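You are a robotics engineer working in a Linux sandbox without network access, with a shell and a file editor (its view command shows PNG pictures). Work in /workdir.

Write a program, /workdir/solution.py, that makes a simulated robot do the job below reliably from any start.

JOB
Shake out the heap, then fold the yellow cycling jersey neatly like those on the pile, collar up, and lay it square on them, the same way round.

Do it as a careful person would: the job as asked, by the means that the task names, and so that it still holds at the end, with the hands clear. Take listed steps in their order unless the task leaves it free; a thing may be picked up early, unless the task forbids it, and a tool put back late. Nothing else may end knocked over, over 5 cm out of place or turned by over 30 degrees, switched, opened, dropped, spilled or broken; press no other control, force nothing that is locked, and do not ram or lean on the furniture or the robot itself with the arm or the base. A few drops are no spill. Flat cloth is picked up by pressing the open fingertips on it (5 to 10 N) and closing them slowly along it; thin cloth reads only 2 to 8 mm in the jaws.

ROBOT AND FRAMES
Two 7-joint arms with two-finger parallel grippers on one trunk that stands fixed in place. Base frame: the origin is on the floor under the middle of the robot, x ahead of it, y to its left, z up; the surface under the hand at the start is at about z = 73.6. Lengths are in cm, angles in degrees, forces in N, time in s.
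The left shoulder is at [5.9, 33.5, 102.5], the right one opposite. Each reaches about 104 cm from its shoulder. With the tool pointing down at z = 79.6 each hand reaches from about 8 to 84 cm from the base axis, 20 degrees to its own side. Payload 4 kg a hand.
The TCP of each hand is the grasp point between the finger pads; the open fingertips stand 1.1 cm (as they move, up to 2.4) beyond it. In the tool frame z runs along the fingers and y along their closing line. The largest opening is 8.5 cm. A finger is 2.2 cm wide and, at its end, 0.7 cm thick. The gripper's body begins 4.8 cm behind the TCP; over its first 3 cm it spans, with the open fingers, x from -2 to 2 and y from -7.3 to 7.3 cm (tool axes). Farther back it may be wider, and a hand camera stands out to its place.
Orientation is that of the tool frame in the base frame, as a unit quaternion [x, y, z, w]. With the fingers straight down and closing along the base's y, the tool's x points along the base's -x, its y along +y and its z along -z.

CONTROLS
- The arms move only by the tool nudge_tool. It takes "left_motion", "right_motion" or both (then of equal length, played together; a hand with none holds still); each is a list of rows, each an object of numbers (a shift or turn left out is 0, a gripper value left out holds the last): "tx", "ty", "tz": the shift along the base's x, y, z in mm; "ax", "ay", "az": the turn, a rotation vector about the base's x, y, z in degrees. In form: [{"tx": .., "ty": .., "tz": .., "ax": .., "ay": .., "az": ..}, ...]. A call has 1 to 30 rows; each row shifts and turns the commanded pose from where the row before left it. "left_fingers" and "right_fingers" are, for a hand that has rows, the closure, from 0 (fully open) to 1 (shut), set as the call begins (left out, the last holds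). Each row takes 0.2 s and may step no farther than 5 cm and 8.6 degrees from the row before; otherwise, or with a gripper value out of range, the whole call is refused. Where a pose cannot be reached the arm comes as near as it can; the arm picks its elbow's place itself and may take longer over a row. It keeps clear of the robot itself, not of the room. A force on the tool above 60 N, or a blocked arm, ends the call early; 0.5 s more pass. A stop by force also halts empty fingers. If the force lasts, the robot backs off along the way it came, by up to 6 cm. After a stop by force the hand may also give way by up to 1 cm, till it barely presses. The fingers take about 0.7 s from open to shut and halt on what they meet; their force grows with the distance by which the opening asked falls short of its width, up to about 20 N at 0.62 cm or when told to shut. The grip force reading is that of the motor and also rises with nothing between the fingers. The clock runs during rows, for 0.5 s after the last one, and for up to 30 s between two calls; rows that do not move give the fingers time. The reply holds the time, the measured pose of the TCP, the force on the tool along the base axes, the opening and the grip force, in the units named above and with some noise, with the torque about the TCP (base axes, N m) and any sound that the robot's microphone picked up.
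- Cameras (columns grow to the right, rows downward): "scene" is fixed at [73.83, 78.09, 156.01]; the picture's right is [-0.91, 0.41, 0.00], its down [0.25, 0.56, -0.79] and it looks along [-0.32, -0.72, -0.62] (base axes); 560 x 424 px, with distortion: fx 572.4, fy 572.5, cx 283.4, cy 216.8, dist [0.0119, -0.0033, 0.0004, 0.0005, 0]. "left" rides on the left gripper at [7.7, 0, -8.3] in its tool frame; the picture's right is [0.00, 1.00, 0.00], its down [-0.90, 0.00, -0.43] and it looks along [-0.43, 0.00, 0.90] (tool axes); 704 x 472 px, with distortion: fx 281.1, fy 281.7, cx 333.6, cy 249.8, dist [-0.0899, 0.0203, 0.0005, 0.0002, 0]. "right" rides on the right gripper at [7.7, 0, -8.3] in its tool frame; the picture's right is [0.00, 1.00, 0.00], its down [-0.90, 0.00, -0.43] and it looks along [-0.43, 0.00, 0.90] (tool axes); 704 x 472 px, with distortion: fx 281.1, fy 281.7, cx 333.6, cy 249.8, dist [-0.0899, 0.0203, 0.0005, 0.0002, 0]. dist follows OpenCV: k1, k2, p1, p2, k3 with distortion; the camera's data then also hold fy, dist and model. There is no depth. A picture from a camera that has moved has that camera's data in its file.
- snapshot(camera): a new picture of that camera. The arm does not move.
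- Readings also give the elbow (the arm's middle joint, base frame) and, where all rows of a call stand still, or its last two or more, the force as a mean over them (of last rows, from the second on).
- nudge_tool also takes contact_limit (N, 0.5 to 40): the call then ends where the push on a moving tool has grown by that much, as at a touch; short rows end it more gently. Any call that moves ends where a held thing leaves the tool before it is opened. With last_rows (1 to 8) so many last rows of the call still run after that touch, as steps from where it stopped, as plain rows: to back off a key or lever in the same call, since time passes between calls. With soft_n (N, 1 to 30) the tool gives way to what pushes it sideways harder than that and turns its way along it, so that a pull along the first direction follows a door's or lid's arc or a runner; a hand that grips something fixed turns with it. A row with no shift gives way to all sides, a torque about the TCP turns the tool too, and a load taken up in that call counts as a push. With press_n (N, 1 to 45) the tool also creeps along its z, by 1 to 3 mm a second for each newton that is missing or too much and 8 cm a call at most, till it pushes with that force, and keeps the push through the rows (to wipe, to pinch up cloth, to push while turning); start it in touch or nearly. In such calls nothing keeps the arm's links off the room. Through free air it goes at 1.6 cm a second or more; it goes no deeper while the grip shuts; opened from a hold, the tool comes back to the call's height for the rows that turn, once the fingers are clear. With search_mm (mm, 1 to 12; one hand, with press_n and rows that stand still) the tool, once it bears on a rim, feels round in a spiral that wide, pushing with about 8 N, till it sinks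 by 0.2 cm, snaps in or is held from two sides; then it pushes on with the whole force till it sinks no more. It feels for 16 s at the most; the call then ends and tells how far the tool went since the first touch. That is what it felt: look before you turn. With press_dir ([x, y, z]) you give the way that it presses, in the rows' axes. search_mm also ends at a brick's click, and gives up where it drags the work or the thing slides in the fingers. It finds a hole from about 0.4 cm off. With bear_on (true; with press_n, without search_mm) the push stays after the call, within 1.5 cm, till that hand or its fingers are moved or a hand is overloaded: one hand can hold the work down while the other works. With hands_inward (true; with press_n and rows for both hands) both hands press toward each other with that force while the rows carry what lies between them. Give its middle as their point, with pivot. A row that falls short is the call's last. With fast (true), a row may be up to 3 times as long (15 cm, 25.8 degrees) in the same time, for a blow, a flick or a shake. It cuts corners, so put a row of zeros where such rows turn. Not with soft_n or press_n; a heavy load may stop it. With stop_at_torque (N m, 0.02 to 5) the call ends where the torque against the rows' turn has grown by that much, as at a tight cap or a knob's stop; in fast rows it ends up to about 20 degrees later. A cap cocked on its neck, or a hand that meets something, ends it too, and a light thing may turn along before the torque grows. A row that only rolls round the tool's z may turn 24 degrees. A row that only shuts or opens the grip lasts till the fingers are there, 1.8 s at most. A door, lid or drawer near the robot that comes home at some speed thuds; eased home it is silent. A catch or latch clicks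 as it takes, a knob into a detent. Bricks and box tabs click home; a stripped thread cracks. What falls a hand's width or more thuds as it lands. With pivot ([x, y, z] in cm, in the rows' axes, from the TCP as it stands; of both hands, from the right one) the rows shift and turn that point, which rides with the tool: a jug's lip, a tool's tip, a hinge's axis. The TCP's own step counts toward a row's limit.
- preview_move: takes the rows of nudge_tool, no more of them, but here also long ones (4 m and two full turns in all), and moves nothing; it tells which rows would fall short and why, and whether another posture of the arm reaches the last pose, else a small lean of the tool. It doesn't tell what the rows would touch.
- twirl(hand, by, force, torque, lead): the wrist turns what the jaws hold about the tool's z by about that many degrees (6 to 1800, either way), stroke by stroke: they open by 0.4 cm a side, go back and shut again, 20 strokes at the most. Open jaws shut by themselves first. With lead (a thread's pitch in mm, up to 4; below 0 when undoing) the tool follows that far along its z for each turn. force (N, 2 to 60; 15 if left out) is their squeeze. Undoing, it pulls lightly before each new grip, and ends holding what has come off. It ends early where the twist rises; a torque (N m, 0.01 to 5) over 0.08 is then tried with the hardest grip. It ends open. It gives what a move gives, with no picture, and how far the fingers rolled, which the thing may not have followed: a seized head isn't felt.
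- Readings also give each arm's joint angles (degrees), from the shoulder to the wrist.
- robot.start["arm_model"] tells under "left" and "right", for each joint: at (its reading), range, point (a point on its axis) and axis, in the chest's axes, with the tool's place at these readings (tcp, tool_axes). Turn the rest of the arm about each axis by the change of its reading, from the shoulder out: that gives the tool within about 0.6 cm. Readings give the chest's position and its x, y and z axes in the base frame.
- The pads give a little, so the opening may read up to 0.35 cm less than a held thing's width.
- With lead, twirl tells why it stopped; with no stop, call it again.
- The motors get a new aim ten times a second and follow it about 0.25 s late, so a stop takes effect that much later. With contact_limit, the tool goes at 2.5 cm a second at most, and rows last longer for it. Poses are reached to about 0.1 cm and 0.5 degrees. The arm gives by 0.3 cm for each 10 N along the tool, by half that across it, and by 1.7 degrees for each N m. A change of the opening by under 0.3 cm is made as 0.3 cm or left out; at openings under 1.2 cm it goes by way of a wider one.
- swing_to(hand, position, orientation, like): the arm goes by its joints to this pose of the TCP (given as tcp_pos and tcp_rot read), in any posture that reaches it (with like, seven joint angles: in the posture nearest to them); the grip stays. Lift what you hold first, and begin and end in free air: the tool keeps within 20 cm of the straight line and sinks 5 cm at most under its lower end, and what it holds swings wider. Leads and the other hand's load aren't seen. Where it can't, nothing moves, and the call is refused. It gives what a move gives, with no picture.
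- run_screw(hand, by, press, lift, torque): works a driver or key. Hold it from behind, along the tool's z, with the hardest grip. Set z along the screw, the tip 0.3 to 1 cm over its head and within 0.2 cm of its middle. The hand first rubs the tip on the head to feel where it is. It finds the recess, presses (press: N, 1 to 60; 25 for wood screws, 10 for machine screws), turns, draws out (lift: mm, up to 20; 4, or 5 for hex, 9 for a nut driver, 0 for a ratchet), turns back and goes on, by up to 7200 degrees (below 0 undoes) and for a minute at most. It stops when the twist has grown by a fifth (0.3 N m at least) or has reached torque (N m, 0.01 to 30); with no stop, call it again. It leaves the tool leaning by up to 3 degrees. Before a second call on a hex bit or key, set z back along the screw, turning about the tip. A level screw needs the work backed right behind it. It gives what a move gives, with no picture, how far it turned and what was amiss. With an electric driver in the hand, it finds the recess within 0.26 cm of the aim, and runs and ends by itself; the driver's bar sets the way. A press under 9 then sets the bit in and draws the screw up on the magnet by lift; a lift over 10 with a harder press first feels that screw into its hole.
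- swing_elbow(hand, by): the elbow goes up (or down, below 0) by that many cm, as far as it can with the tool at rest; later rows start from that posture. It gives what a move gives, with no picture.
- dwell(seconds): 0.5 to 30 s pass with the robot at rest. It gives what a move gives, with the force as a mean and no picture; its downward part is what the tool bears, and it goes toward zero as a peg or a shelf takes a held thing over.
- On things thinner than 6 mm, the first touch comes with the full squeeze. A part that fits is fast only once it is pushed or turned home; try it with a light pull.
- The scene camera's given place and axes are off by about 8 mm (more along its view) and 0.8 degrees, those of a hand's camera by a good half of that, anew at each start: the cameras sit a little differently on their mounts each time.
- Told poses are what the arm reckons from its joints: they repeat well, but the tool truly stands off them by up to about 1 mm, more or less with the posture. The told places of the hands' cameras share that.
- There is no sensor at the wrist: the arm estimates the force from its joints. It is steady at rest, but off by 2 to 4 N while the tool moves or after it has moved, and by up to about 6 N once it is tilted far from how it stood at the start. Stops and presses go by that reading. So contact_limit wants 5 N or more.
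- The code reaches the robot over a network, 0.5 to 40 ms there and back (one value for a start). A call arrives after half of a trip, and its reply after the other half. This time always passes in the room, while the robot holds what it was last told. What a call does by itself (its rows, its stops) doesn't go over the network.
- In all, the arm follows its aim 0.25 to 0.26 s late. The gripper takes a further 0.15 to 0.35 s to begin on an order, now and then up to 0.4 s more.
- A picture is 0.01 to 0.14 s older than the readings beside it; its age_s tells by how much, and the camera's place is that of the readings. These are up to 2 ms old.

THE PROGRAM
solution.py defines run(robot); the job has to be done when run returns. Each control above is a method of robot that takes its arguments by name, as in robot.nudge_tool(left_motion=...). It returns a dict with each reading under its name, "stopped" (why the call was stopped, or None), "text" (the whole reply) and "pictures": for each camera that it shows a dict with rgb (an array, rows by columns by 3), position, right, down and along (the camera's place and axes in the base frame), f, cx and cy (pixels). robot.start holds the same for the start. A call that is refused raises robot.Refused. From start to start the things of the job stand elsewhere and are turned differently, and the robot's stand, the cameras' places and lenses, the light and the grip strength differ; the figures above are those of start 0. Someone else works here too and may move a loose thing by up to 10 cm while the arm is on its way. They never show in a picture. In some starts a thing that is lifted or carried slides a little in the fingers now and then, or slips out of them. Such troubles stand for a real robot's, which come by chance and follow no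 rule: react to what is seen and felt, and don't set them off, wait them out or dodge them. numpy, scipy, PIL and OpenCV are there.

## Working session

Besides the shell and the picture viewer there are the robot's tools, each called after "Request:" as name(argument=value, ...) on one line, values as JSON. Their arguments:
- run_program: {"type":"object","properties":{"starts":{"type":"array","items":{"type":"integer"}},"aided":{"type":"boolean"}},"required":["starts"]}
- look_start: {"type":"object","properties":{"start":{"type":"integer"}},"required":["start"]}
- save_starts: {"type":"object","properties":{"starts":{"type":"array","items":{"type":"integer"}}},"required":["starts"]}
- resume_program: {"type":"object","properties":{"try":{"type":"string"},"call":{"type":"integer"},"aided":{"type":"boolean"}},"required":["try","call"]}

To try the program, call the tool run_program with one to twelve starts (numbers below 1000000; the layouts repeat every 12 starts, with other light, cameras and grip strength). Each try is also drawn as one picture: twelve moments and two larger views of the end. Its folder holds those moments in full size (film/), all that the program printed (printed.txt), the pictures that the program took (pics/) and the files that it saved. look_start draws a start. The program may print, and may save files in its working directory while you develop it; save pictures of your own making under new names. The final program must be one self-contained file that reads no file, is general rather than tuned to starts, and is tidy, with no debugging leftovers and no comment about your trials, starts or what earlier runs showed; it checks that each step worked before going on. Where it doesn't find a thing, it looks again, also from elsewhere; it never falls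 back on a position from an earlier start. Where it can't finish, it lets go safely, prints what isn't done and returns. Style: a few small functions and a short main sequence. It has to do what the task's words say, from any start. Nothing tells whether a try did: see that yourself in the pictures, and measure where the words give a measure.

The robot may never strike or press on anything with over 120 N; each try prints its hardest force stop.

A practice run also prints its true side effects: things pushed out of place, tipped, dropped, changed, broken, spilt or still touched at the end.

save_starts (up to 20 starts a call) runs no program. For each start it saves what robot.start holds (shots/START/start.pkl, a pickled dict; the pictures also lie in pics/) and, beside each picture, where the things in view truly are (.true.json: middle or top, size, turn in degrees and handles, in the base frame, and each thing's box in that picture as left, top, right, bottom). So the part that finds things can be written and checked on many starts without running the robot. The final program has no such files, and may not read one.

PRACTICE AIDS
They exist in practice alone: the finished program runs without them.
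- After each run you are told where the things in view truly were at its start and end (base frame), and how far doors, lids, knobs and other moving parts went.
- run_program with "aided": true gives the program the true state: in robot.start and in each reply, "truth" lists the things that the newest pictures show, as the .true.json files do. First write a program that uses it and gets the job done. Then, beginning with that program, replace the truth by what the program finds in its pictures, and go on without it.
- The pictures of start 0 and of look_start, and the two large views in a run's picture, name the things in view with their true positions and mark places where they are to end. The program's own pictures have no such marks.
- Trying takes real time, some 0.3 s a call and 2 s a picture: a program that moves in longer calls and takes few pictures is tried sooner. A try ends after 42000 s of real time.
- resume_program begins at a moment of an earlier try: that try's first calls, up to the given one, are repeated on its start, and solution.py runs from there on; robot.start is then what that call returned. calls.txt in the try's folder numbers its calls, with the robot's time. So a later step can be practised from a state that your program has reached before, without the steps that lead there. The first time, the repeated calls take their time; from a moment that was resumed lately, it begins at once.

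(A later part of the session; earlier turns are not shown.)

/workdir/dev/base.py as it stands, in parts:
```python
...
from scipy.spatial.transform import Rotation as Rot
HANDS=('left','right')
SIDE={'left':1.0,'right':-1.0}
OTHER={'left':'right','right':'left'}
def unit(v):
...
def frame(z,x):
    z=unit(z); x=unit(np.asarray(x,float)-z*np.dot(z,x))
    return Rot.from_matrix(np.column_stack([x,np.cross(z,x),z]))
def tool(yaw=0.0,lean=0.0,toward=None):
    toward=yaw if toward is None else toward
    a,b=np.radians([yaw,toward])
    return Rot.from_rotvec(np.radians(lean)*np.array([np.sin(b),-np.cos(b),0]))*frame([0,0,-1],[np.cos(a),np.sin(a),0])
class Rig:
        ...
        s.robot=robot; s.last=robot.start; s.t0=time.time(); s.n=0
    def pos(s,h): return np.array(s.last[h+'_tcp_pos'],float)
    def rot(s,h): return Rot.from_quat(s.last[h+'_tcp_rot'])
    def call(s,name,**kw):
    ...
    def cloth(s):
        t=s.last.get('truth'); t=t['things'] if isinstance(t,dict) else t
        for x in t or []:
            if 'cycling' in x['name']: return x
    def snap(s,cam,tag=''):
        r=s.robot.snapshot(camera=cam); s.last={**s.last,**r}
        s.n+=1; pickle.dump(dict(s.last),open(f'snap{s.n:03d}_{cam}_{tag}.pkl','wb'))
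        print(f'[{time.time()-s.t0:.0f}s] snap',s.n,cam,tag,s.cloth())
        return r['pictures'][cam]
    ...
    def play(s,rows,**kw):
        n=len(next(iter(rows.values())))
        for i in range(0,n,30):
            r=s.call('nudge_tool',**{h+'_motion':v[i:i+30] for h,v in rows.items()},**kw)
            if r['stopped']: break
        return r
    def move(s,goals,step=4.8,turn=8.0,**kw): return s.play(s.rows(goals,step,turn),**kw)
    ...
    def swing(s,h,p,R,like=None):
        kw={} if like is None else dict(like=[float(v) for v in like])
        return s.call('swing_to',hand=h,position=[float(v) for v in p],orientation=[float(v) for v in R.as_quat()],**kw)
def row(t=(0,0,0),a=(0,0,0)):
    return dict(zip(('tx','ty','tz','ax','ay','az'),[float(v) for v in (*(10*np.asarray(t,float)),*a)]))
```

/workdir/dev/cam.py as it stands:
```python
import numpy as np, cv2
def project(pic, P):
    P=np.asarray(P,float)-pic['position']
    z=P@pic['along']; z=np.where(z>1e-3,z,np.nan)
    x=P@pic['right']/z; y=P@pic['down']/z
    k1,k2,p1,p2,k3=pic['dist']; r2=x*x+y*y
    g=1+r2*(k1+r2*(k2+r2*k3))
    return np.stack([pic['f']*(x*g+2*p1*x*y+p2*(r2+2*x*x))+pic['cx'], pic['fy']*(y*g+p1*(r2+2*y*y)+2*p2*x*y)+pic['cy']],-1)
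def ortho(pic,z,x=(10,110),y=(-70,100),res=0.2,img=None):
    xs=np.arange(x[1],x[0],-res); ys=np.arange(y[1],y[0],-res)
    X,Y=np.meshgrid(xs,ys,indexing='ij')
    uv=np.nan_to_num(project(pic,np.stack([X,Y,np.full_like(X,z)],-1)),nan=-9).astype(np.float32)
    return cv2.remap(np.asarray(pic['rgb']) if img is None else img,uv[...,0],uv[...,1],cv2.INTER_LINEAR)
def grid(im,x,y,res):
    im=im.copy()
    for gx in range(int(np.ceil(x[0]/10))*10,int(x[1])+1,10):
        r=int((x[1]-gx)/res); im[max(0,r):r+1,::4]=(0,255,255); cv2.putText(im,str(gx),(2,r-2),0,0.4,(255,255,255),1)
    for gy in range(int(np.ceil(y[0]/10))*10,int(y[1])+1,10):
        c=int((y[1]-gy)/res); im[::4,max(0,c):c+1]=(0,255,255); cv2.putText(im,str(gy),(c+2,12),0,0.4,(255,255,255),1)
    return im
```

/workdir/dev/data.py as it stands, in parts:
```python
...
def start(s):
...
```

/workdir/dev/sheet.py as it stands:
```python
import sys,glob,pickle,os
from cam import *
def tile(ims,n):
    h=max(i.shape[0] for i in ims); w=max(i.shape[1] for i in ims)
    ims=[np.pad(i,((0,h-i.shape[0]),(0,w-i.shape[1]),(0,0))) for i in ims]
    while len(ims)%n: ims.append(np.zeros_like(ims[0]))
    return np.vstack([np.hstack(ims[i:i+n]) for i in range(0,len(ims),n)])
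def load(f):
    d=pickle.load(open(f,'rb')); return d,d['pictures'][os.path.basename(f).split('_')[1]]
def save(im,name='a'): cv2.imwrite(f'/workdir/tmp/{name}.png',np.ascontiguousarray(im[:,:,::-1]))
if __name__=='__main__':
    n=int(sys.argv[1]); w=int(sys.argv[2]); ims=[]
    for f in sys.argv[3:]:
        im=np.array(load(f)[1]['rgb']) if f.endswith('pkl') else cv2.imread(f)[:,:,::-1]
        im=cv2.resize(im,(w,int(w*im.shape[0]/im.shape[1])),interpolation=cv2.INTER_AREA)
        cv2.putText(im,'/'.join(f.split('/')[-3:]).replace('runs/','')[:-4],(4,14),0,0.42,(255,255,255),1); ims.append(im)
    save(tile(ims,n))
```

View /workdir/tmp/a.png

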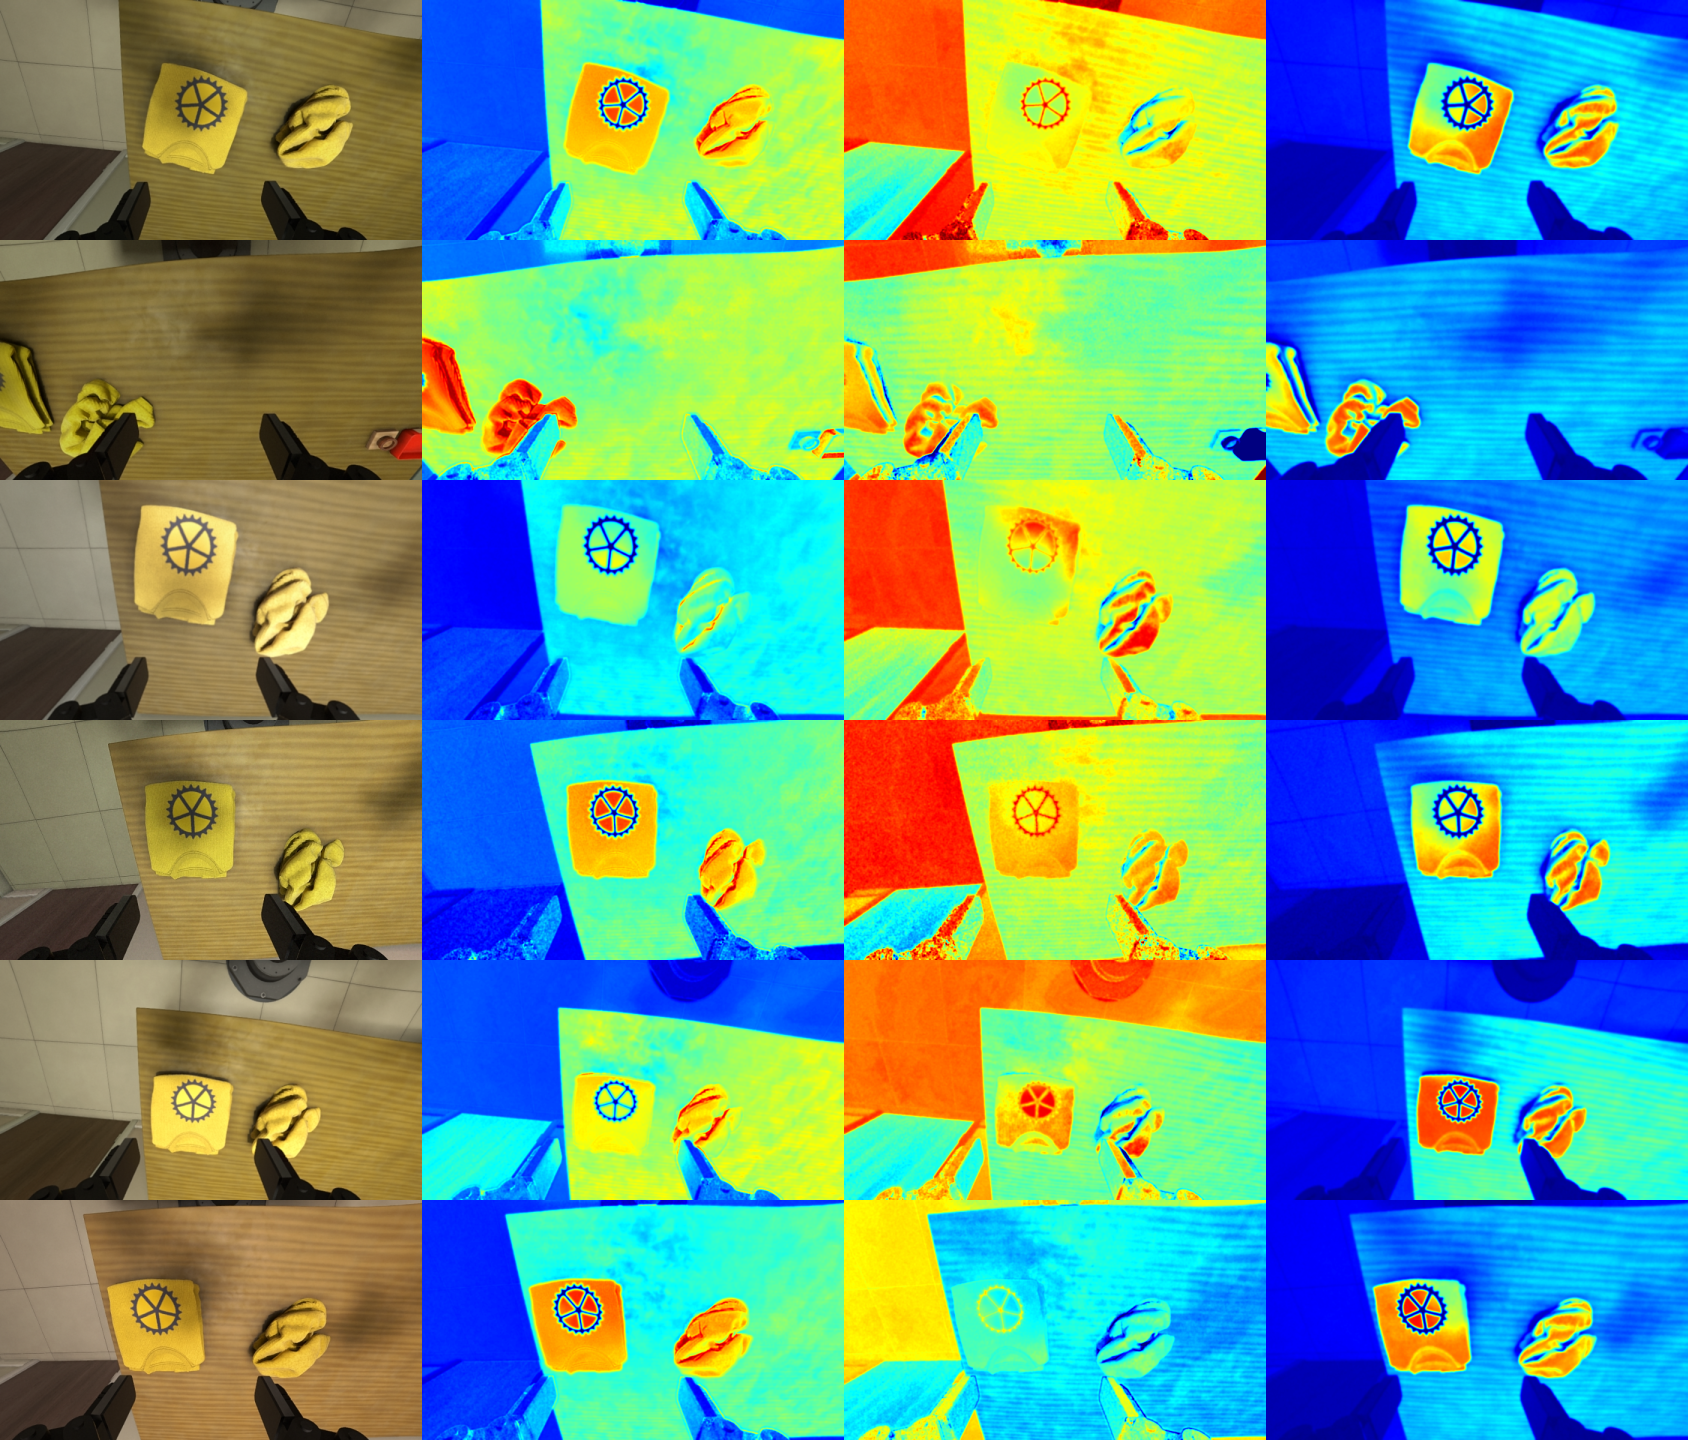

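```bash
cd /workdir/dev && python3 - <<'EOF'
s=open('base.py').read()
s=s.replace("HANDS=('left','right')","HANDS=('left','right')\ndef log(*a):\n    with open('log.txt','a') as f: print(*a,file=f)",1).replace("        print(f","        log(f")
s=s.replace("pickle.dump(dict(s.last)","pickle.dump({**s.last,'pictures':{cam:r['pictures'][cam]}}")
open('base.py','w').write(s)
EOF
cat > e3.py <<'EOF'
SH={h:np.array([5.9,33.5*SIDE[h],102.5]) for h in HANDS}
def heading(h,p): return np.degrees(np.arctan2(p[1]-SH[h][1],p[0]-SH[h][0]))
def wrap(a): return (a+180)%360-180
def posture(h,p,R):
    w=np.asarray(p)-31*R.apply([0,0,1]); a=heading(h,w); d=w-SH[h]; n=min(np.linalg.norm(d),73)
    q4=np.degrees(np.arccos((n*n-42.1**2-31.4**2)/(2*42.1*31.4)))
    q2=np.degrees(np.arctan2(np.hypot(*d[:2]),d[2])-np.arccos((n*n+42.1**2-31.4**2)/(2*42.1*n)))
    fore=Rot.from_euler('ZY',[a,q2+q4],degrees=True)
    q5,q6,q7=(fore.inv()*R*Rot.from_euler('z',180,degrees=True)).as_euler('ZYZ',degrees=True)
    s=SIDE[h]
    return [-s*a,q2,0,q4,s*q5,q6,s*q7]
def eye(h,xy,z,short=20,turn=0,far=58):
    d=np.asarray(xy)-SH[h][:2]; n=np.linalg.norm(d)
    R=tool(heading(h,xy)+turn,25,heading(h,xy))
    return np.r_[SH[h][:2]+d/n*np.clip(n-short,34,far),z]-R.apply([7.7,0,-8.3]),R
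def goto(g,h,p,R):
    q=posture(h,p,R); log('like',np.round(q))
    try: g.swing(h,p,R,q)
    except g.robot.Refused as e: print('refused',h,np.round(p),e)
def run(robot):
    g=Rig(robot)
    T=robot.start['truth']; T=T['things'] if isinstance(T,dict) else T
    pile=max([t for t in T if 'folded' in t['name']],key=lambda t:t['centre'][2])
    zt=pile['centre'][2]-3.1; c=np.array(g.cloth()['centre'][:2]); P=np.array(pile['centre'][:2])
    for h in HANDS: goto(g,h,[40,30*SIDE[h],132],tool(0,18))
    for h in HANDS: g.snap(h,'survey')
    for h in HANDS:
        for turn in (-60,60):
            goto(g,h,*eye(h,c if h=='left' else (P+c)/2,118,6,turn,66)); g.snap(h,'cal')
        q=c+[-8,24]; R=tool(heading(h,q),0 if h=='left' else 0)
        if h=='left':
            goto(g,h,[*q,82],R)
            g.move({h:([*q,72],R)},contact_limit=6)
            a=g.pos(h)[2]; f=g.last[h+'_ft_force'][2]
            g.play({h:[row()]*3},press_n=6)
            print('touch',round(a-zt,2),f,round(g.pos(h)[2]-zt,2),g.last[h+'_mean force'][2])
        goto(g,h,[40,30*SIDE[h],125],tool(0,18))
    for h in HANDS: goto(g,h,*eye(h,c,135))
    for h in HANDS: g.snap(h,'heap')
EOF
cat base.py e3.py > ../solution.py
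```

```text
(no output)
```

Request:
run_program(starts=[0,1,2,3,4,5,6,7,8,9,10,11], aided=true)

```text
start 0: the program ran to its end; ended at 64 s after 21 calls; force stops 0; side effects: none; picture: runs/006_start0/film.png
truly, at the start (base frame, cm): yellow cycling jersey middle [53.4, 10.8, 77.1], its own corners (two of the hem, then the upper outer ends) [[54.0, 4.4, 73.7], [50.9, 10.6, 73.7], [57.4, 20.7, 73.7], [57.8, 12.1, 73.7]], the middle of its top edge [55.9, 11.8, 81.2], 17% lying open; folded yellow jersey middle [50.5, -21.5, 76.7], turned -86.0 degrees; folded yellow jersey middle [51.4, -20.9, 74.6], turned -89.0 degrees
truly, at the end (base frame, cm): yellow cycling jersey middle [53.4, 10.8, 77.1], its own corners (two of the hem, then the upper outer ends) [[54.0, 4.4, 73.7], [50.9, 10.6, 73.7], [57.4, 20.7, 73.7], [57.8, 12.1, 73.7]], the middle of its top edge [55.9, 11.8, 81.2], 17% lying open
touch 1.06 1.1 1.05 5.72

start 1: the program ran to its end; ended at 62 s after 21 calls; force stops 0; side effects: none; picture: runs/006_start1/film.png
truly, at the start (base frame, cm): yellow cycling jersey middle [60.5, 2.0, 77.5], its own corners (two of the hem, then the upper outer ends) [[65.4, -2.2, 74.2], [58.9, 0.1, 74.2], [56.5, 11.9, 74.2], [62.8, 5.9, 74.1]], the middle of its top edge [61.7, 4.4, 81.6], 17% lying open; folded yellow jersey middle [49.8, -29.1, 77.1], turned -90.0 degrees; folded yellow jersey middle [50.7, -29.0, 75.0], turned -92.0 degrees
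truly, at the end (base frame, cm): yellow cycling jersey middle [60.5, 2.0, 77.5], its own corners (two of the hem, then the upper outer ends) [[65.4, -2.2, 74.2], [58.9, 0.1, 74.2], [56.5, 11.9, 74.2], [62.8, 5.9, 74.1]], the middle of its top edge [61.7, 4.4, 81.6], 17% lying open
touch 1.08 1.2 1.07 4.86

start 2: the program ran to its end; ended at 61 s after 21 calls; force stops 0; side effects: none; picture: runs/006_start2/film.png
truly, at the start (base frame, cm): yellow cycling jersey middle [65.1, -15.5, 77.4], its own corners (two of the hem, then the upper outer ends) [[67.7, -21.4, 74.1], [62.8, -16.5, 74.1], [65.7, -4.9, 74.1], [68.8, -12.9, 74.0]], the middle of its top edge [67.2, -13.8, 81.6], 17% lying open; folded yellow jersey middle [62.6, -40.8, 77.1], turned -95.0 degrees; folded yellow jersey middle [63.5, -40.5, 75.0], turned -98.0 degrees
truly, at the end (base frame, cm): yellow cycling jersey middle [65.1, -15.5, 77.4], its own corners (two of the hem, then the upper outer ends) [[67.7, -21.4, 74.1], [62.8, -16.5, 74.1], [65.7, -4.9, 74.1], [68.8, -12.9, 74.0]], the middle of its top edge [67.2, -13.8, 81.6], 17% lying open
touch 1.03 1.5 1.02 4.71

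start 3: the program ran to its end; ended at 62 s after 21 calls; force stops 0; side effects: none; picture: runs/006_start3/film.png
truly, at the start (base frame, cm): yellow cycling jersey middle [62.7, 18.5, 77.7], its own corners (two of the hem, then the upper outer ends) [[66.5, 13.2, 74.4], [60.7, 17.1, 74.4], [61.2, 29.0, 74.4], [65.9, 21.8, 74.3]], the middle of its top edge [64.4, 20.6, 81.8], 17% lying open; folded yellow jersey middle [48.0, -8.3, 77.3], turned -94.0 degrees; folded yellow jersey middle [48.9, -8.3, 75.2], turned -96.0 degrees
truly, at the end (base frame, cm): yellow cycling jersey middle [62.7, 18.5, 77.7], its own corners (two of the hem, then the upper outer ends) [[66.5, 13.2, 74.4], [60.7, 17.1, 74.4], [61.2, 29.0, 74.4], [65.9, 21.8, 74.3]], the middle of its top edge [64.4, 20.6, 81.8], 17% lying open
touch 1.11 3.4 1.1 5.4

start 4: the program ran to its end; ended at 63 s after 21 calls; force stops 0; side effects: none; picture: runs/006_start4/film.png
truly, at the start (base frame, cm): yellow cycling jersey middle [58.0, 5.3, 76.9], its own corners (two of the hem, then the upper outer ends) [[62.9, 1.0, 73.5], [56.4, 3.4, 73.5], [54.3, 15.2, 73.5], [60.4, 9.2, 73.4]], the middle of its top edge [59.3, 7.7, 81.0], 17% lying open; folded yellow jersey middle [54.5, -20.7, 76.5], turned -89.0 degrees; folded yellow jersey middle [55.4, -20.8, 74.4], turned -91.0 degrees
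truly, at the end (base frame, cm): yellow cycling jersey middle [58.0, 5.3, 76.9], its own corners (two of the hem, then the upper outer ends) [[62.9, 1.0, 73.5], [56.4, 3.4, 73.5], [54.3, 15.2, 73.5], [60.4, 9.2, 73.4]], the middle of its top edge [59.3, 7.7, 81.0], 17% lying open
touch 1.0 1.2 1.0 5.4

start 5: the program ran to its end; ended at 64 s after 21 calls; force stops 0; side effects: none; picture: runs/006_start5/film.png
truly, at the start (base frame, cm): yellow cycling jersey middle [53.8, 15.2, 78.2], its own corners (two of the hem, then the upper outer ends) [[58.3, 10.5, 74.8], [52.0, 13.5, 74.8], [50.9, 25.4, 74.8], [56.5, 18.8, 74.8]], the middle of its top edge [55.3, 17.5, 82.3], 17% lying open; folded yellow jersey middle [48.3, -15.5, 77.8], turned -98.0 degrees; folded yellow jersey middle [49.3, -15.9, 75.7], turned -100.0 degrees
truly, at the end (base frame, cm): yellow cycling jersey middle [53.8, 15.2, 78.2], its own corners (two of the hem, then the upper outer ends) [[58.3, 10.5, 74.8], [52.0, 13.5, 74.8], [50.9, 25.4, 74.8], [56.5, 18.8, 74.8]], the middle of its top edge [55.3, 17.5, 82.3], 17% lying open
touch 1.07 1.6 1.07 4.81

start 6: the program ran to its end; ended at 63 s after 21 calls; force stops 0; side effects: none; picture: runs/006_start6/film.png
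truly, at the start (base frame, cm): yellow cycling jersey middle [55.8, 7.5, 77.2], its own corners (two of the hem, then the upper outer ends) [[56.9, 1.1, 73.8], [53.4, 7.1, 73.8], [59.1, 17.7, 73.8], [60.1, 9.1, 73.8]], the middle of its top edge [58.3, 8.6, 81.3], 17% lying open; folded yellow jersey middle [54.1, -21.9, 76.8], turned -107.0 degrees; folded yellow jersey middle [55.0, -22.4, 74.7], turned -109.0 degrees
truly, at the end (base frame, cm): yellow cycling jersey middle [55.8, 7.5, 77.2], its own corners (two of the hem, then the upper outer ends) [[56.9, 1.1, 73.8], [53.4, 7.1, 73.8], [59.1, 17.7, 73.8], [60.1, 9.1, 73.8]], the middle of its top edge [58.3, 8.6, 81.3], 17% lying open
touch 1.05 2.3 1.03 4.84

start 7: the program ran to its end; ended at 61 s after 21 calls; force stops 0; side effects: none; picture: runs/006_start7/film.png
truly, at the start (base frame, cm): yellow cycling jersey middle [55.6, -24.4, 78.4], its own corners (two of the hem, then the upper outer ends) [[59.9, -29.3, 75.0], [53.8, -26.1, 75.0], [53.2, -14.1, 75.0], [58.5, -20.9, 75.0]], the middle of its top edge [57.2, -22.2, 82.5], 17% lying open; folded yellow jersey middle [44.7, -49.1, 78.0], turned -99.0 degrees; folded yellow jersey middle [45.7, -49.3, 75.9], turned -102.0 degrees
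truly, at the end (base frame, cm): yellow cycling jersey middle [55.6, -24.4, 78.4], its own corners (two of the hem, then the upper outer ends) [[59.9, -29.3, 75.0], [53.8, -26.1, 75.0], [53.2, -14.1, 75.0], [58.5, -20.9, 75.0]], the middle of its top edge [57.2, -22.2, 82.5], 17% lying open
touch 1.08 3.0 1.07 5.16

start 8: the program ran to its end; ended at 64 s after 21 calls; force stops 0; side effects: none; picture: runs/006_start8/film.png
truly, at the start (base frame, cm): yellow cycling jersey middle [55.3, 1.6, 76.5], its own corners (two of the hem, then the upper outer ends) [[59.4, -3.4, 73.2], [53.4, 0.1, 73.2], [53.1, 12.0, 73.2], [58.2, 5.1, 73.1]], the middle of its top edge [56.8, 3.8, 80.6], 17% lying open; folded yellow jersey middle [43.0, -25.5, 76.1], turned -94.0 degrees; folded yellow jersey middle [44.0, -25.0, 74.0], turned -97.0 degrees
truly, at the end (base frame, cm): yellow cycling jersey middle [55.3, 1.6, 76.5], its own corners (two of the hem, then the upper outer ends) [[59.4, -3.4, 73.2], [53.4, 0.1, 73.2], [53.1, 12.0, 73.2], [58.2, 5.1, 73.1]], the middle of its top edge [56.8, 3.8, 80.6], 17% lying open
touch 1.12 1.3 1.1 5.47

start 9: the program ran to its end; ended at 63 s after 21 calls; force stops 0; side effects: none; picture: runs/006_start9/film.png
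truly, at the start (base frame, cm): yellow cycling jersey middle [54.8, -1.1, 78.4], its own corners (two of the hem, then the upper outer ends) [[57.1, -7.2, 75.1], [52.5, -2.0, 75.1], [56.0, 9.4, 75.1], [58.7, 1.3, 75.0]], the middle of its top edge [57.0, 0.4, 82.5], 17% lying open; folded yellow jersey middle [46.4, -30.0, 78.0], turned -101.0 degrees; folded yellow jersey middle [47.4, -30.4, 76.0], turned -103.0 degrees
truly, at the end (base frame, cm): yellow cycling jersey middle [54.8, -1.1, 78.4], its own corners (two of the hem, then the upper outer ends) [[57.1, -7.2, 75.1], [52.5, -2.0, 75.1], [56.0, 9.4, 75.1], [58.7, 1.3, 75.0]], the middle of its top edge [57.0, 0.4, 82.5], 17% lying open
touch 1.16 -0.6 1.16 5.58

start 10: the program ran to its end; ended at 63 s after 21 calls; force stops 0; side effects: none; picture: runs/006_start10/film.png
truly, at the start (base frame, cm): yellow cycling jersey middle [53.2, -7.3, 76.9], its own corners (two of the hem, then the upper outer ends) [[56.6, -12.8, 73.5], [51.1, -8.5, 73.5], [52.6, 3.3, 73.5], [56.7, -4.3, 73.5]], the middle of its top edge [55.1, -5.4, 81.0], 17% lying open; folded yellow jersey middle [42.4, -32.1, 76.5], turned -99.0 degrees; folded yellow jersey middle [43.3, -32.5, 74.4], turned -102.0 degrees
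truly, at the end (base frame, cm): yellow cycling jersey middle [53.2, -7.3, 76.9], its own corners (two of the hem, then the upper outer ends) [[56.6, -12.8, 73.5], [51.1, -8.5, 73.5], [52.6, 3.3, 73.5], [56.7, -4.3, 73.5]], the middle of its top edge [55.1, -5.4, 81.0], 17% lying open
touch 1.1 1.4 1.09 5.53

start 11: the program ran to its end; ended at 62 s after 21 calls; force stops 0; side effects: none; picture: runs/006_start11/film.png
truly, at the start (base frame, cm): yellow cycling jersey middle [54.0, -13.8, 78.5], its own corners (two of the hem, then the upper outer ends) [[56.6, -19.7, 75.1], [51.8, -14.7, 75.1], [54.8, -3.2, 75.1], [57.8, -11.2, 75.1]], the middle of its top edge [56.2, -12.1, 82.6], 17% lying open; folded yellow jersey middle [46.3, -38.0, 78.1], turned -94.0 degrees; folded yellow jersey middle [47.2, -37.7, 76.0], turned -97.0 degrees
truly, at the end (base frame, cm): yellow cycling jersey middle [54.0, -13.8, 78.5], its own corners (two of the hem, then the upper outer ends) [[56.6, -19.7, 75.1], [51.8, -14.7, 75.1], [54.8, -3.2, 75.1], [57.8, -11.2, 75.1]], the middle of its top edge [56.2, -12.1, 82.6], 17% lying open
touch 1.04 2.4 1.03 4.91
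```

```bash
cd /workdir; grep -v snap runs/*5_start3/log.txt runs/*6_start3/log.txt 2>/dev/null | cut -d: -f2- | cut -c1-140 | head -24; for f in runs/*/log.txt; do tail -1 $f | cut -c1-8; done | tr '\n' ' '; ls -l --time-style=full-iso runs/*/log.txt | awk '{print $7}' | cut -c1-8 | tr '\n' ' '
```

```text
like [  8.  -2.   0.  60.   3. 105.  -7.]
[5s t=8.3] swing_to None 
      left: [40.0, 30.01, 131.99] w=8.53 F=[1.2, 0.9, 0.5] q=[7.0, -2.6, 0.0, 60.1, 2.4, 104.5, -6.0] []
like [  8.  -2.   0.  60.   3. 105.  -7.]
[10s t=16.4] swing_to None 
      right: [39.98, -29.99, 131.99] w=8.53 F=[-0.3, -1.5, 0.6] q=[8.2, -2.6, 1.0, 60.0, 2.6, 104.7, -6.1] []
like [ 5. 13.  0. 89. -5. 53. 72.]
[14s t=21.1] swing_to None 
      left: [58.62, 26.49, 108.86] w=8.53 F=[1.0, 1.6, 1.1] q=[3.7, 12.9, -0.8, 89.2, -5.3, 53.5, 72.6] []
like [ 24.  13.   0.  89.   5.  53. -72.]
[19s t=29.1] swing_to None 
      left: [55.24, 13.59, 108.85] w=8.53 F=[1.4, 1.5, 1.0] q=[23.5, 12.8, -0.1, 89.2, 4.7, 53.5, -70.5] []
like [-10.  40.   0.  94.   0.  46.   0.]
[23s t=33.5] swing_to None 
      left: [54.68, 42.48, 81.96] w=8.53 F=[1.0, 0.4, 1.6] q=[-11.4, 39.9, -0.6, 94.1, 0.9, 45.9, -0.1] []
[25s t=37.1] nudge_tool stopped in row 3 (left hand): the force on the tool changed by as much as was asked; the commanded pose now lies on 
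      left: [54.71, 42.53, 75.31] w=8.53 F=[0.2, -1.1, 3.4] q=[-11.7, 46.8, -0.7, 96.0, 0.6, 37.2, 0.3] []
[26s t=38.2] nudge_tool None 
      left: [54.72, 42.55, 75.3] w=8.57 F=[-0.4, -1.2, 6.3] q=[-11.7, 46.8, -0.6, 96.1, 0.6, 37.1, 0.2] []
like [ 8. -7.  0. 78.  3. 91. -8.]
[28s t=41.6] swing_to None 
      left: [40.0, 30.07, 125.0] w=8.53 F=[1.9, 0.4, 0.8] q=[7.2, -7.0, 0.3, 78.1, 2.4, 91.0, -6.5] []
like [ 47.  18.   0.  82.   4.  55. -70.]
[31s t=45.6] swing_to None 
[44s] sn [43s] sn [45s] sn [43s] sn [44s] sn [43s] sn [43s] sn [44s] sn [44s] sn [44s] sn [44s] sn [46s] sn 03:02:43 03:02:58 03:02:43 03:02:58 03:02:43 03:02:43 03:02:56 03:02:59 03:03:00 03:02:43 03:03:00 03:02:44 
```

```bash
cd /workdir/dev && python3 sheet.py 4 440 ../runs/006_start{2,7}/snap*.pkl
```

```text
(no output)
```

View /workdir/tmp/a.png

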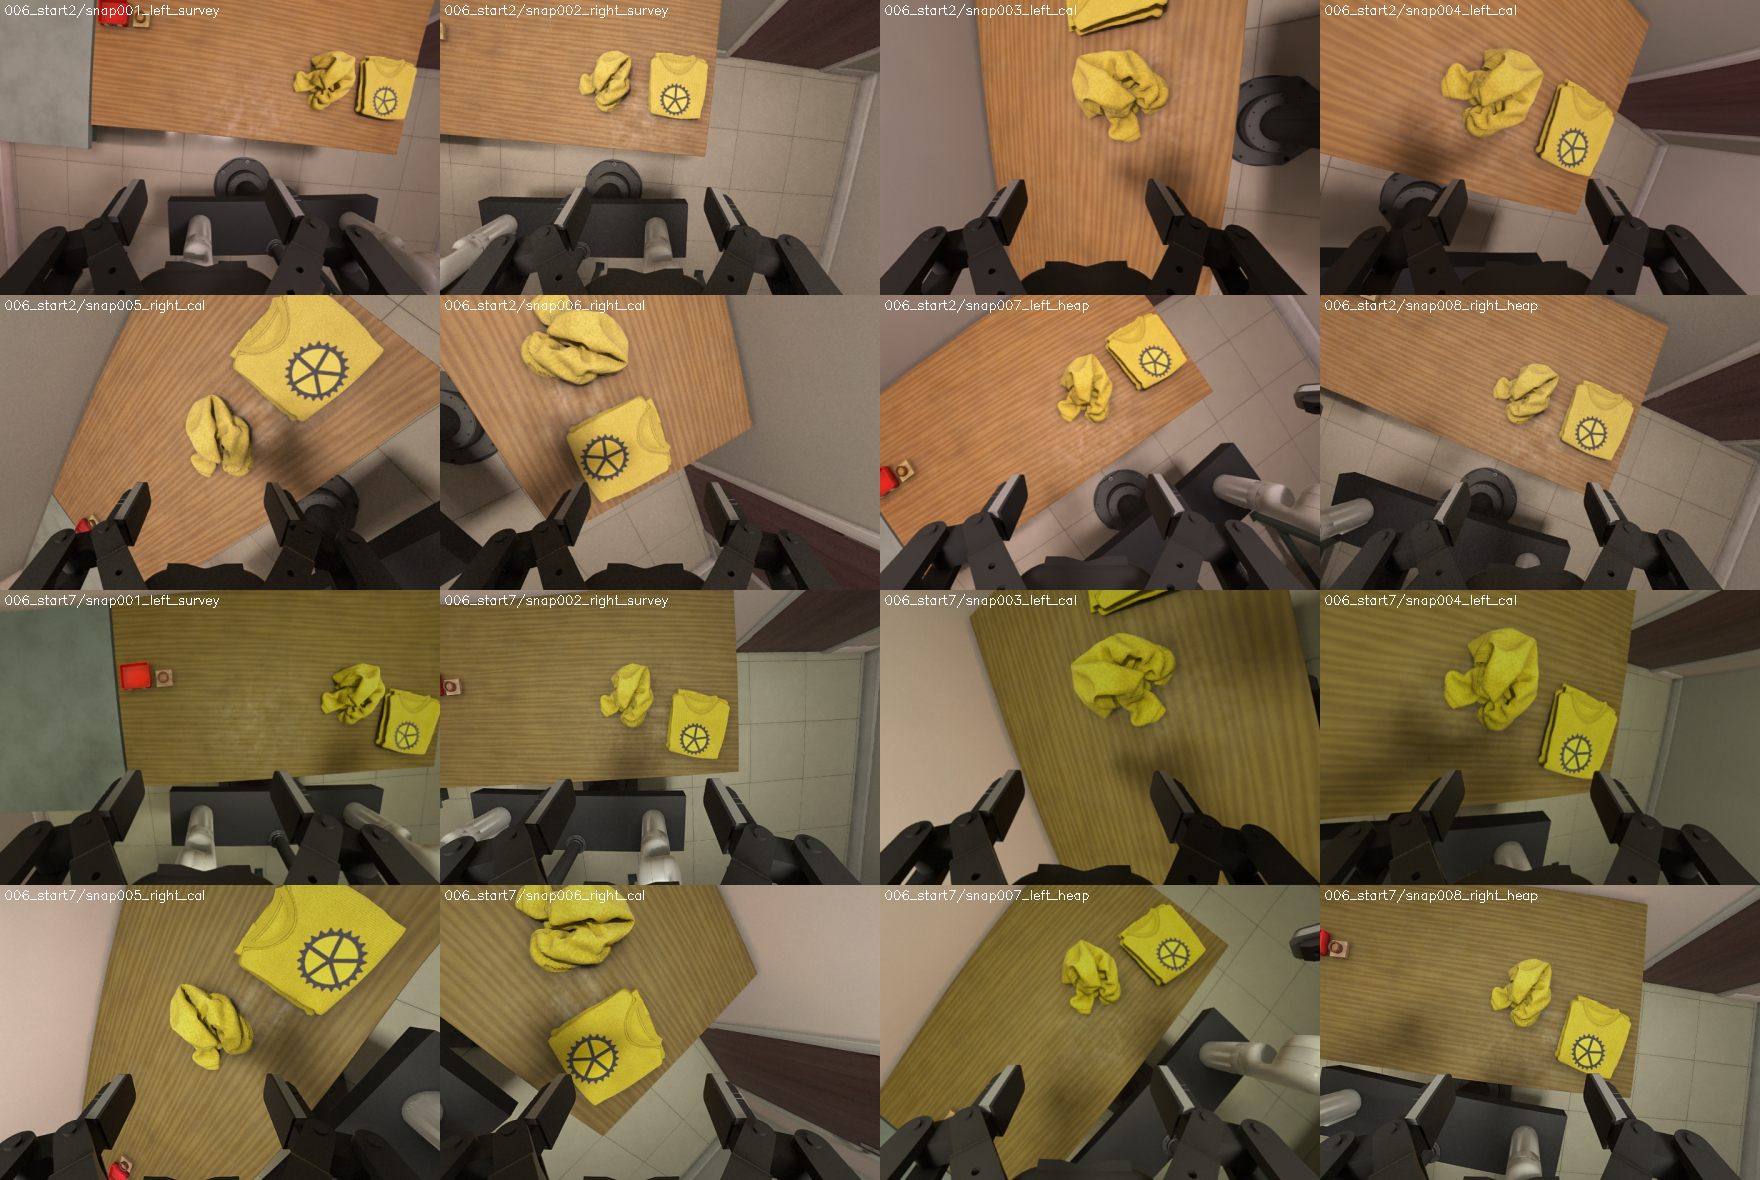

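```bash
cd /workdir/dev && cat > p0_head.py <<'EOF'
"""Shake out a crumpled yellow jersey, fold it like those on the pile and lay it on them.

Lengths are in cm and angles in degrees, in the robot's base frame.
"""
from itertools import combinations, product
from types import SimpleNamespace

import cv2
import numpy as np
from scipy import ndimage
from scipy.optimize import least_squares
from scipy.spatial import cKDTree
from scipy.spatial.transform import Rotation

HANDS = ("left", "right")
SIDE = {"left": 1.0, "right": -1.0}
UP = np.array([0.0, 0.0, 1.0])

UPPER_ARM, FOREARM, WRIST_TO_TCP = 42.1, 31.4, 31.0
SHOULDER = {hand: np.array([5.9, 33.5 * SIDE[hand], 102.5]) for hand in HANDS}
CAMERA_AT, CAMERA_TILT = np.array([7.7, 0.0, -8.3]), 25.0
FULL_OPENING = 8.5

CELL = 0.25
MAP_X, MAP_Y = np.arange(115, 10, -CELL), np.arange(115, -85, -CELL)
MAP = np.stack(np.meshgrid(MAP_X, MAP_Y, indexing="ij"), -1)


class Setback(Exception):
    """A step did not work; the jersey has to be looked at anew."""


class Unfinished(Exception):
    """The job cannot be finished."""


# ---------------------------------------------------------------- plane geometry

def norm(v):
    return np.linalg.norm(v, axis=-1)


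def unit(v):
    v = np.asarray(v, float)
    return v / np.maximum(norm(v), 1e-9)[..., None]


def direction(angle):
    return np.stack([np.cos(np.radians(angle)), np.sin(np.radians(angle))], -1)


def bearing(v):
    return np.degrees(np.arctan2(v[..., 1], v[..., 0]))


def wrap(angle, period=360.0):
    return (angle + period / 2) % period - period / 2


class Frame:
    """A place and heading on the table."""

    def __init__(self, origin, angle):
        self.origin, self.angle = np.asarray(origin, float), wrap(float(angle))
        self.axes = direction(np.array([angle, angle + 90.0]))

    def world(self, points):
        return self.origin + np.asarray(points, float) @ self.axes

    def local(self, points):
        return (np.asarray(points, float) - self.origin) @ self.axes.T


EOF
cat > p1_see.py <<'EOF'
# ---------------------------------------------------------------- pictures to maps

def take_picture(reply, hand):
    """A hand camera's picture with its pose and that of the tool."""
    shot = reply["pictures"][hand]
    return SimpleNamespace(
        hand=hand, rgb=np.asarray(shot["rgb"], np.uint8), position=np.asarray(shot["position"], float),
        axes=np.array([shot["right"], shot["down"], shot["along"]], float),
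        focal=np.array([shot["f"], shot.get("fy", shot["f"])]), centre=np.array([shot["cx"], shot["cy"]]),
        dist=shot.get("dist", np.zeros(5)), tcp=np.array(reply[hand + "_tcp_pos"]),
        tool=Rotation.from_quat(reply[hand + "_tcp_rot"]).as_matrix())


def project(picture, points, mount):
    """Pixels of points in space; mount holds the camera's shift and turn from its told pose."""
    local = (points - picture.position) @ picture.axes.T - mount[:3]
    local = local @ Rotation.from_rotvec(mount[3:], degrees=True).as_matrix()
    flat = np.clip(local[..., :2] / np.maximum(local[..., 2:], 1e-3), -3, 3)
    k1, k2, p1, p2, k3 = picture.dist
    r2 = (flat ** 2).sum(-1, keepdims=True)
    gain = 1 + r2 * (k1 + r2 * (k2 + r2 * k3)) + 2 * (flat @ [p2, p1])[..., None]
    return (flat * gain + r2 * [p2, p1]) * picture.focal + picture.centre


def disc(radius):
    return cv2.getStructuringElement(cv2.MORPH_ELLIPSE, (2 * round(radius / CELL) + 1,) * 2)


def grow(mask, radius):
    """The mask widened by radius, or narrowed if that is negative."""
    change = cv2.dilate if radius > 0 else cv2.erode
    return change(mask.astype(np.uint8), disc(abs(radius))) > 0


def area(mask):
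    return mask.sum() * CELL ** 2


def blobs(mask, least):
    """The connected parts of at least that area, largest first."""
    labels, _ = ndimage.label(mask)
    sizes = np.bincount(labels.ravel())[1:] * CELL ** 2
    return [labels == i + 1 for i in np.argsort(-sizes) if sizes[i] >= least]


def outline(mask, spacing=0.5):
    """Evenly spaced points round the mask, counter-clockwise."""
    rings, _ = cv2.findContours(mask.astype(np.uint8), cv2.RETR_EXTERNAL, cv2.CHAIN_APPROX_NONE)
    ring = max(rings, key=len)[:, 0]
    points = ndimage.gaussian_filter1d(MAP[ring[:, 1], ring[:, 0]], 1.2, axis=0, mode="wrap")
    run = np.r_[0, np.cumsum(norm(np.diff(points, axis=0)))]
    return np.column_stack([np.interp(np.arange(0, run[-1], spacing), run, p) for p in points.T])


def top_view(picture, height, mount):
    """The picture as a map of the plane at that height: colours, what is in sight, cloth, print."""
    points = np.dstack([MAP, np.full(MAP.shape[:2], height)])
    pixels = project(picture, points, mount).astype(np.float32)
    rgb = cv2.remap(picture.rgb, pixels, None, cv2.INTER_LINEAR, borderMode=cv2.BORDER_REPLICATE)
    eye, rays = (picture.position - picture.tcp) @ picture.tool, (points - picture.position) @ picture.tool
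    at_jaws = eye + rays * ((eye[0] - 1.1) / np.maximum(-rays[..., :1], 1e-6))
    hidden = (at_jaws[..., 2] < 2.3) & ((abs(at_jaws[..., 1]) > 3.0) | (at_jaws[..., 2] < -2.6))
    seen = ((pixels > 1) & (pixels < np.array(picture.rgb.shape[1::-1]) - 2)).all(-1) & ~hidden
    rgb = cv2.GaussianBlur(rgb.astype(np.float32), (0, 0), 0.7) + 1
    cloth, ink = find_yellow(rgb, seen)
    return SimpleNamespace(rgb=rgb, seen=seen, cloth=cloth, ink=ink)


def find_yellow(rgb, seen):
    """Masks of the yellow cloth and of the dark print on it."""
    red, green, blue = np.moveaxis(rgb, -1, 0)
    score = np.maximum(green - blue, 0) ** 2 / np.maximum(red, green)
    top = np.percentile(score[seen], 99.5)
    slope = ndimage.gaussian_gradient_magnitude(score, 1.0)
    inner = grow(seen, -1)

    def above(level):
        mask = grow(grow(seen & (score > level), -0.5), 0.5)
        return ndimage.binary_fill_holes(grow(grow(mask, 0.5), -0.5))

    def sharpness(level):
        mask = above(level)
        rim = mask & inner & ~grow(mask, -CELL)
        return slope[rim].mean() if rim.any() else 0.0

    levels = top * np.arange(0.3, 0.85, 0.04)
    sharp = np.array([sharpness(level) for level in levels])
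    level = levels[np.argmax(sharp >= 0.9 * sharp.max())]
    cloth = sum(blobs(above(level), 12), np.zeros_like(seen))
    return cloth, cloth & (green - blue < 0.4 * green) & (score < 0.5 * level)


EOF
cat > lib.py <<'EOF'
import os,glob,pickle,json,sys,time
for f in sorted(glob.glob('/workdir/dev/p[0-9]_*.py')): exec(compile(open(f).read(),f,'exec'))
from sheet import tile,save
def lp(f):
    d=pickle.load(open(f,'rb')); h=os.path.basename(f).split('_')[1]
    return take_picture(d,h)
def truth(s):
    import data
    return data.start(s%12)[1:]
def px(p): p=np.asarray(p); return np.stack([(115-p[...,1])/CELL,(115-p[...,0])/CELL],-1).round().astype(np.int32)
def show(v,*masks):
    im=np.uint8(np.clip(v.rgb,0,255)*np.where(v.seen,1,.3)[...,None]).copy()
    for m,c in zip(masks or (v.cloth,),((255,0,0),(0,0,255),(0,255,255),(255,255,255))):
        cv2.drawContours(im,cv2.findContours(np.uint8(m),cv2.RETR_LIST,1)[0],-1,c,1)
    return im
def crop(im,x,y): a=px([x[1],y[1]]); b=px([x[0],y[0]]); return im[max(a[1],0):b[1],max(a[0],0):b[0]].copy()
def label(im,t): cv2.putText(im,str(t),(3,13),0,0.45,(255,255,255),1); return im
Z6=np.zeros(6)
EOF
python3 -c "
from lib import *
ims=[]
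for s in range(12):
    pile,heap,zt=truth(s); x,y,_=heap['centre']
    for f in sorted(glob.glob(f'../runs/006_start{s}/snap00[12]*')):
        t=time.time(); v=top_view(lp(f),zt+2,Z6); t=time.time()-t
        ims.append(label(crop(show(v,v.cloth,v.ink),(x-35,x+20),(y-45,y+35)),f'{s} {area(v.cloth):.0f}'))
for s,h in ((38,'right'),(38,'left'),(10,'right'),(10,'left'),(25,'left'),(25,'right'),(6,'right'),(19,'left'),(26,'right'),(35,'left'),(23,'right'),(13,'left')):
    pile,heap,zt=truth(s); x,y,_=heap['centre']
    v=top_view(take_picture(pickle.load(open(f'../shots/{s}/start.pkl','rb')),h),zt+2,Z6)
    ims.append(label(crop(show(v,v.cloth,v.ink),(x-35,x+20),(y-45,y+35)),f'{s} {area(v.cloth):.0f}'))
print(t)
save(tile(ims,6))
"
```

```text
0.1317281723022461
```

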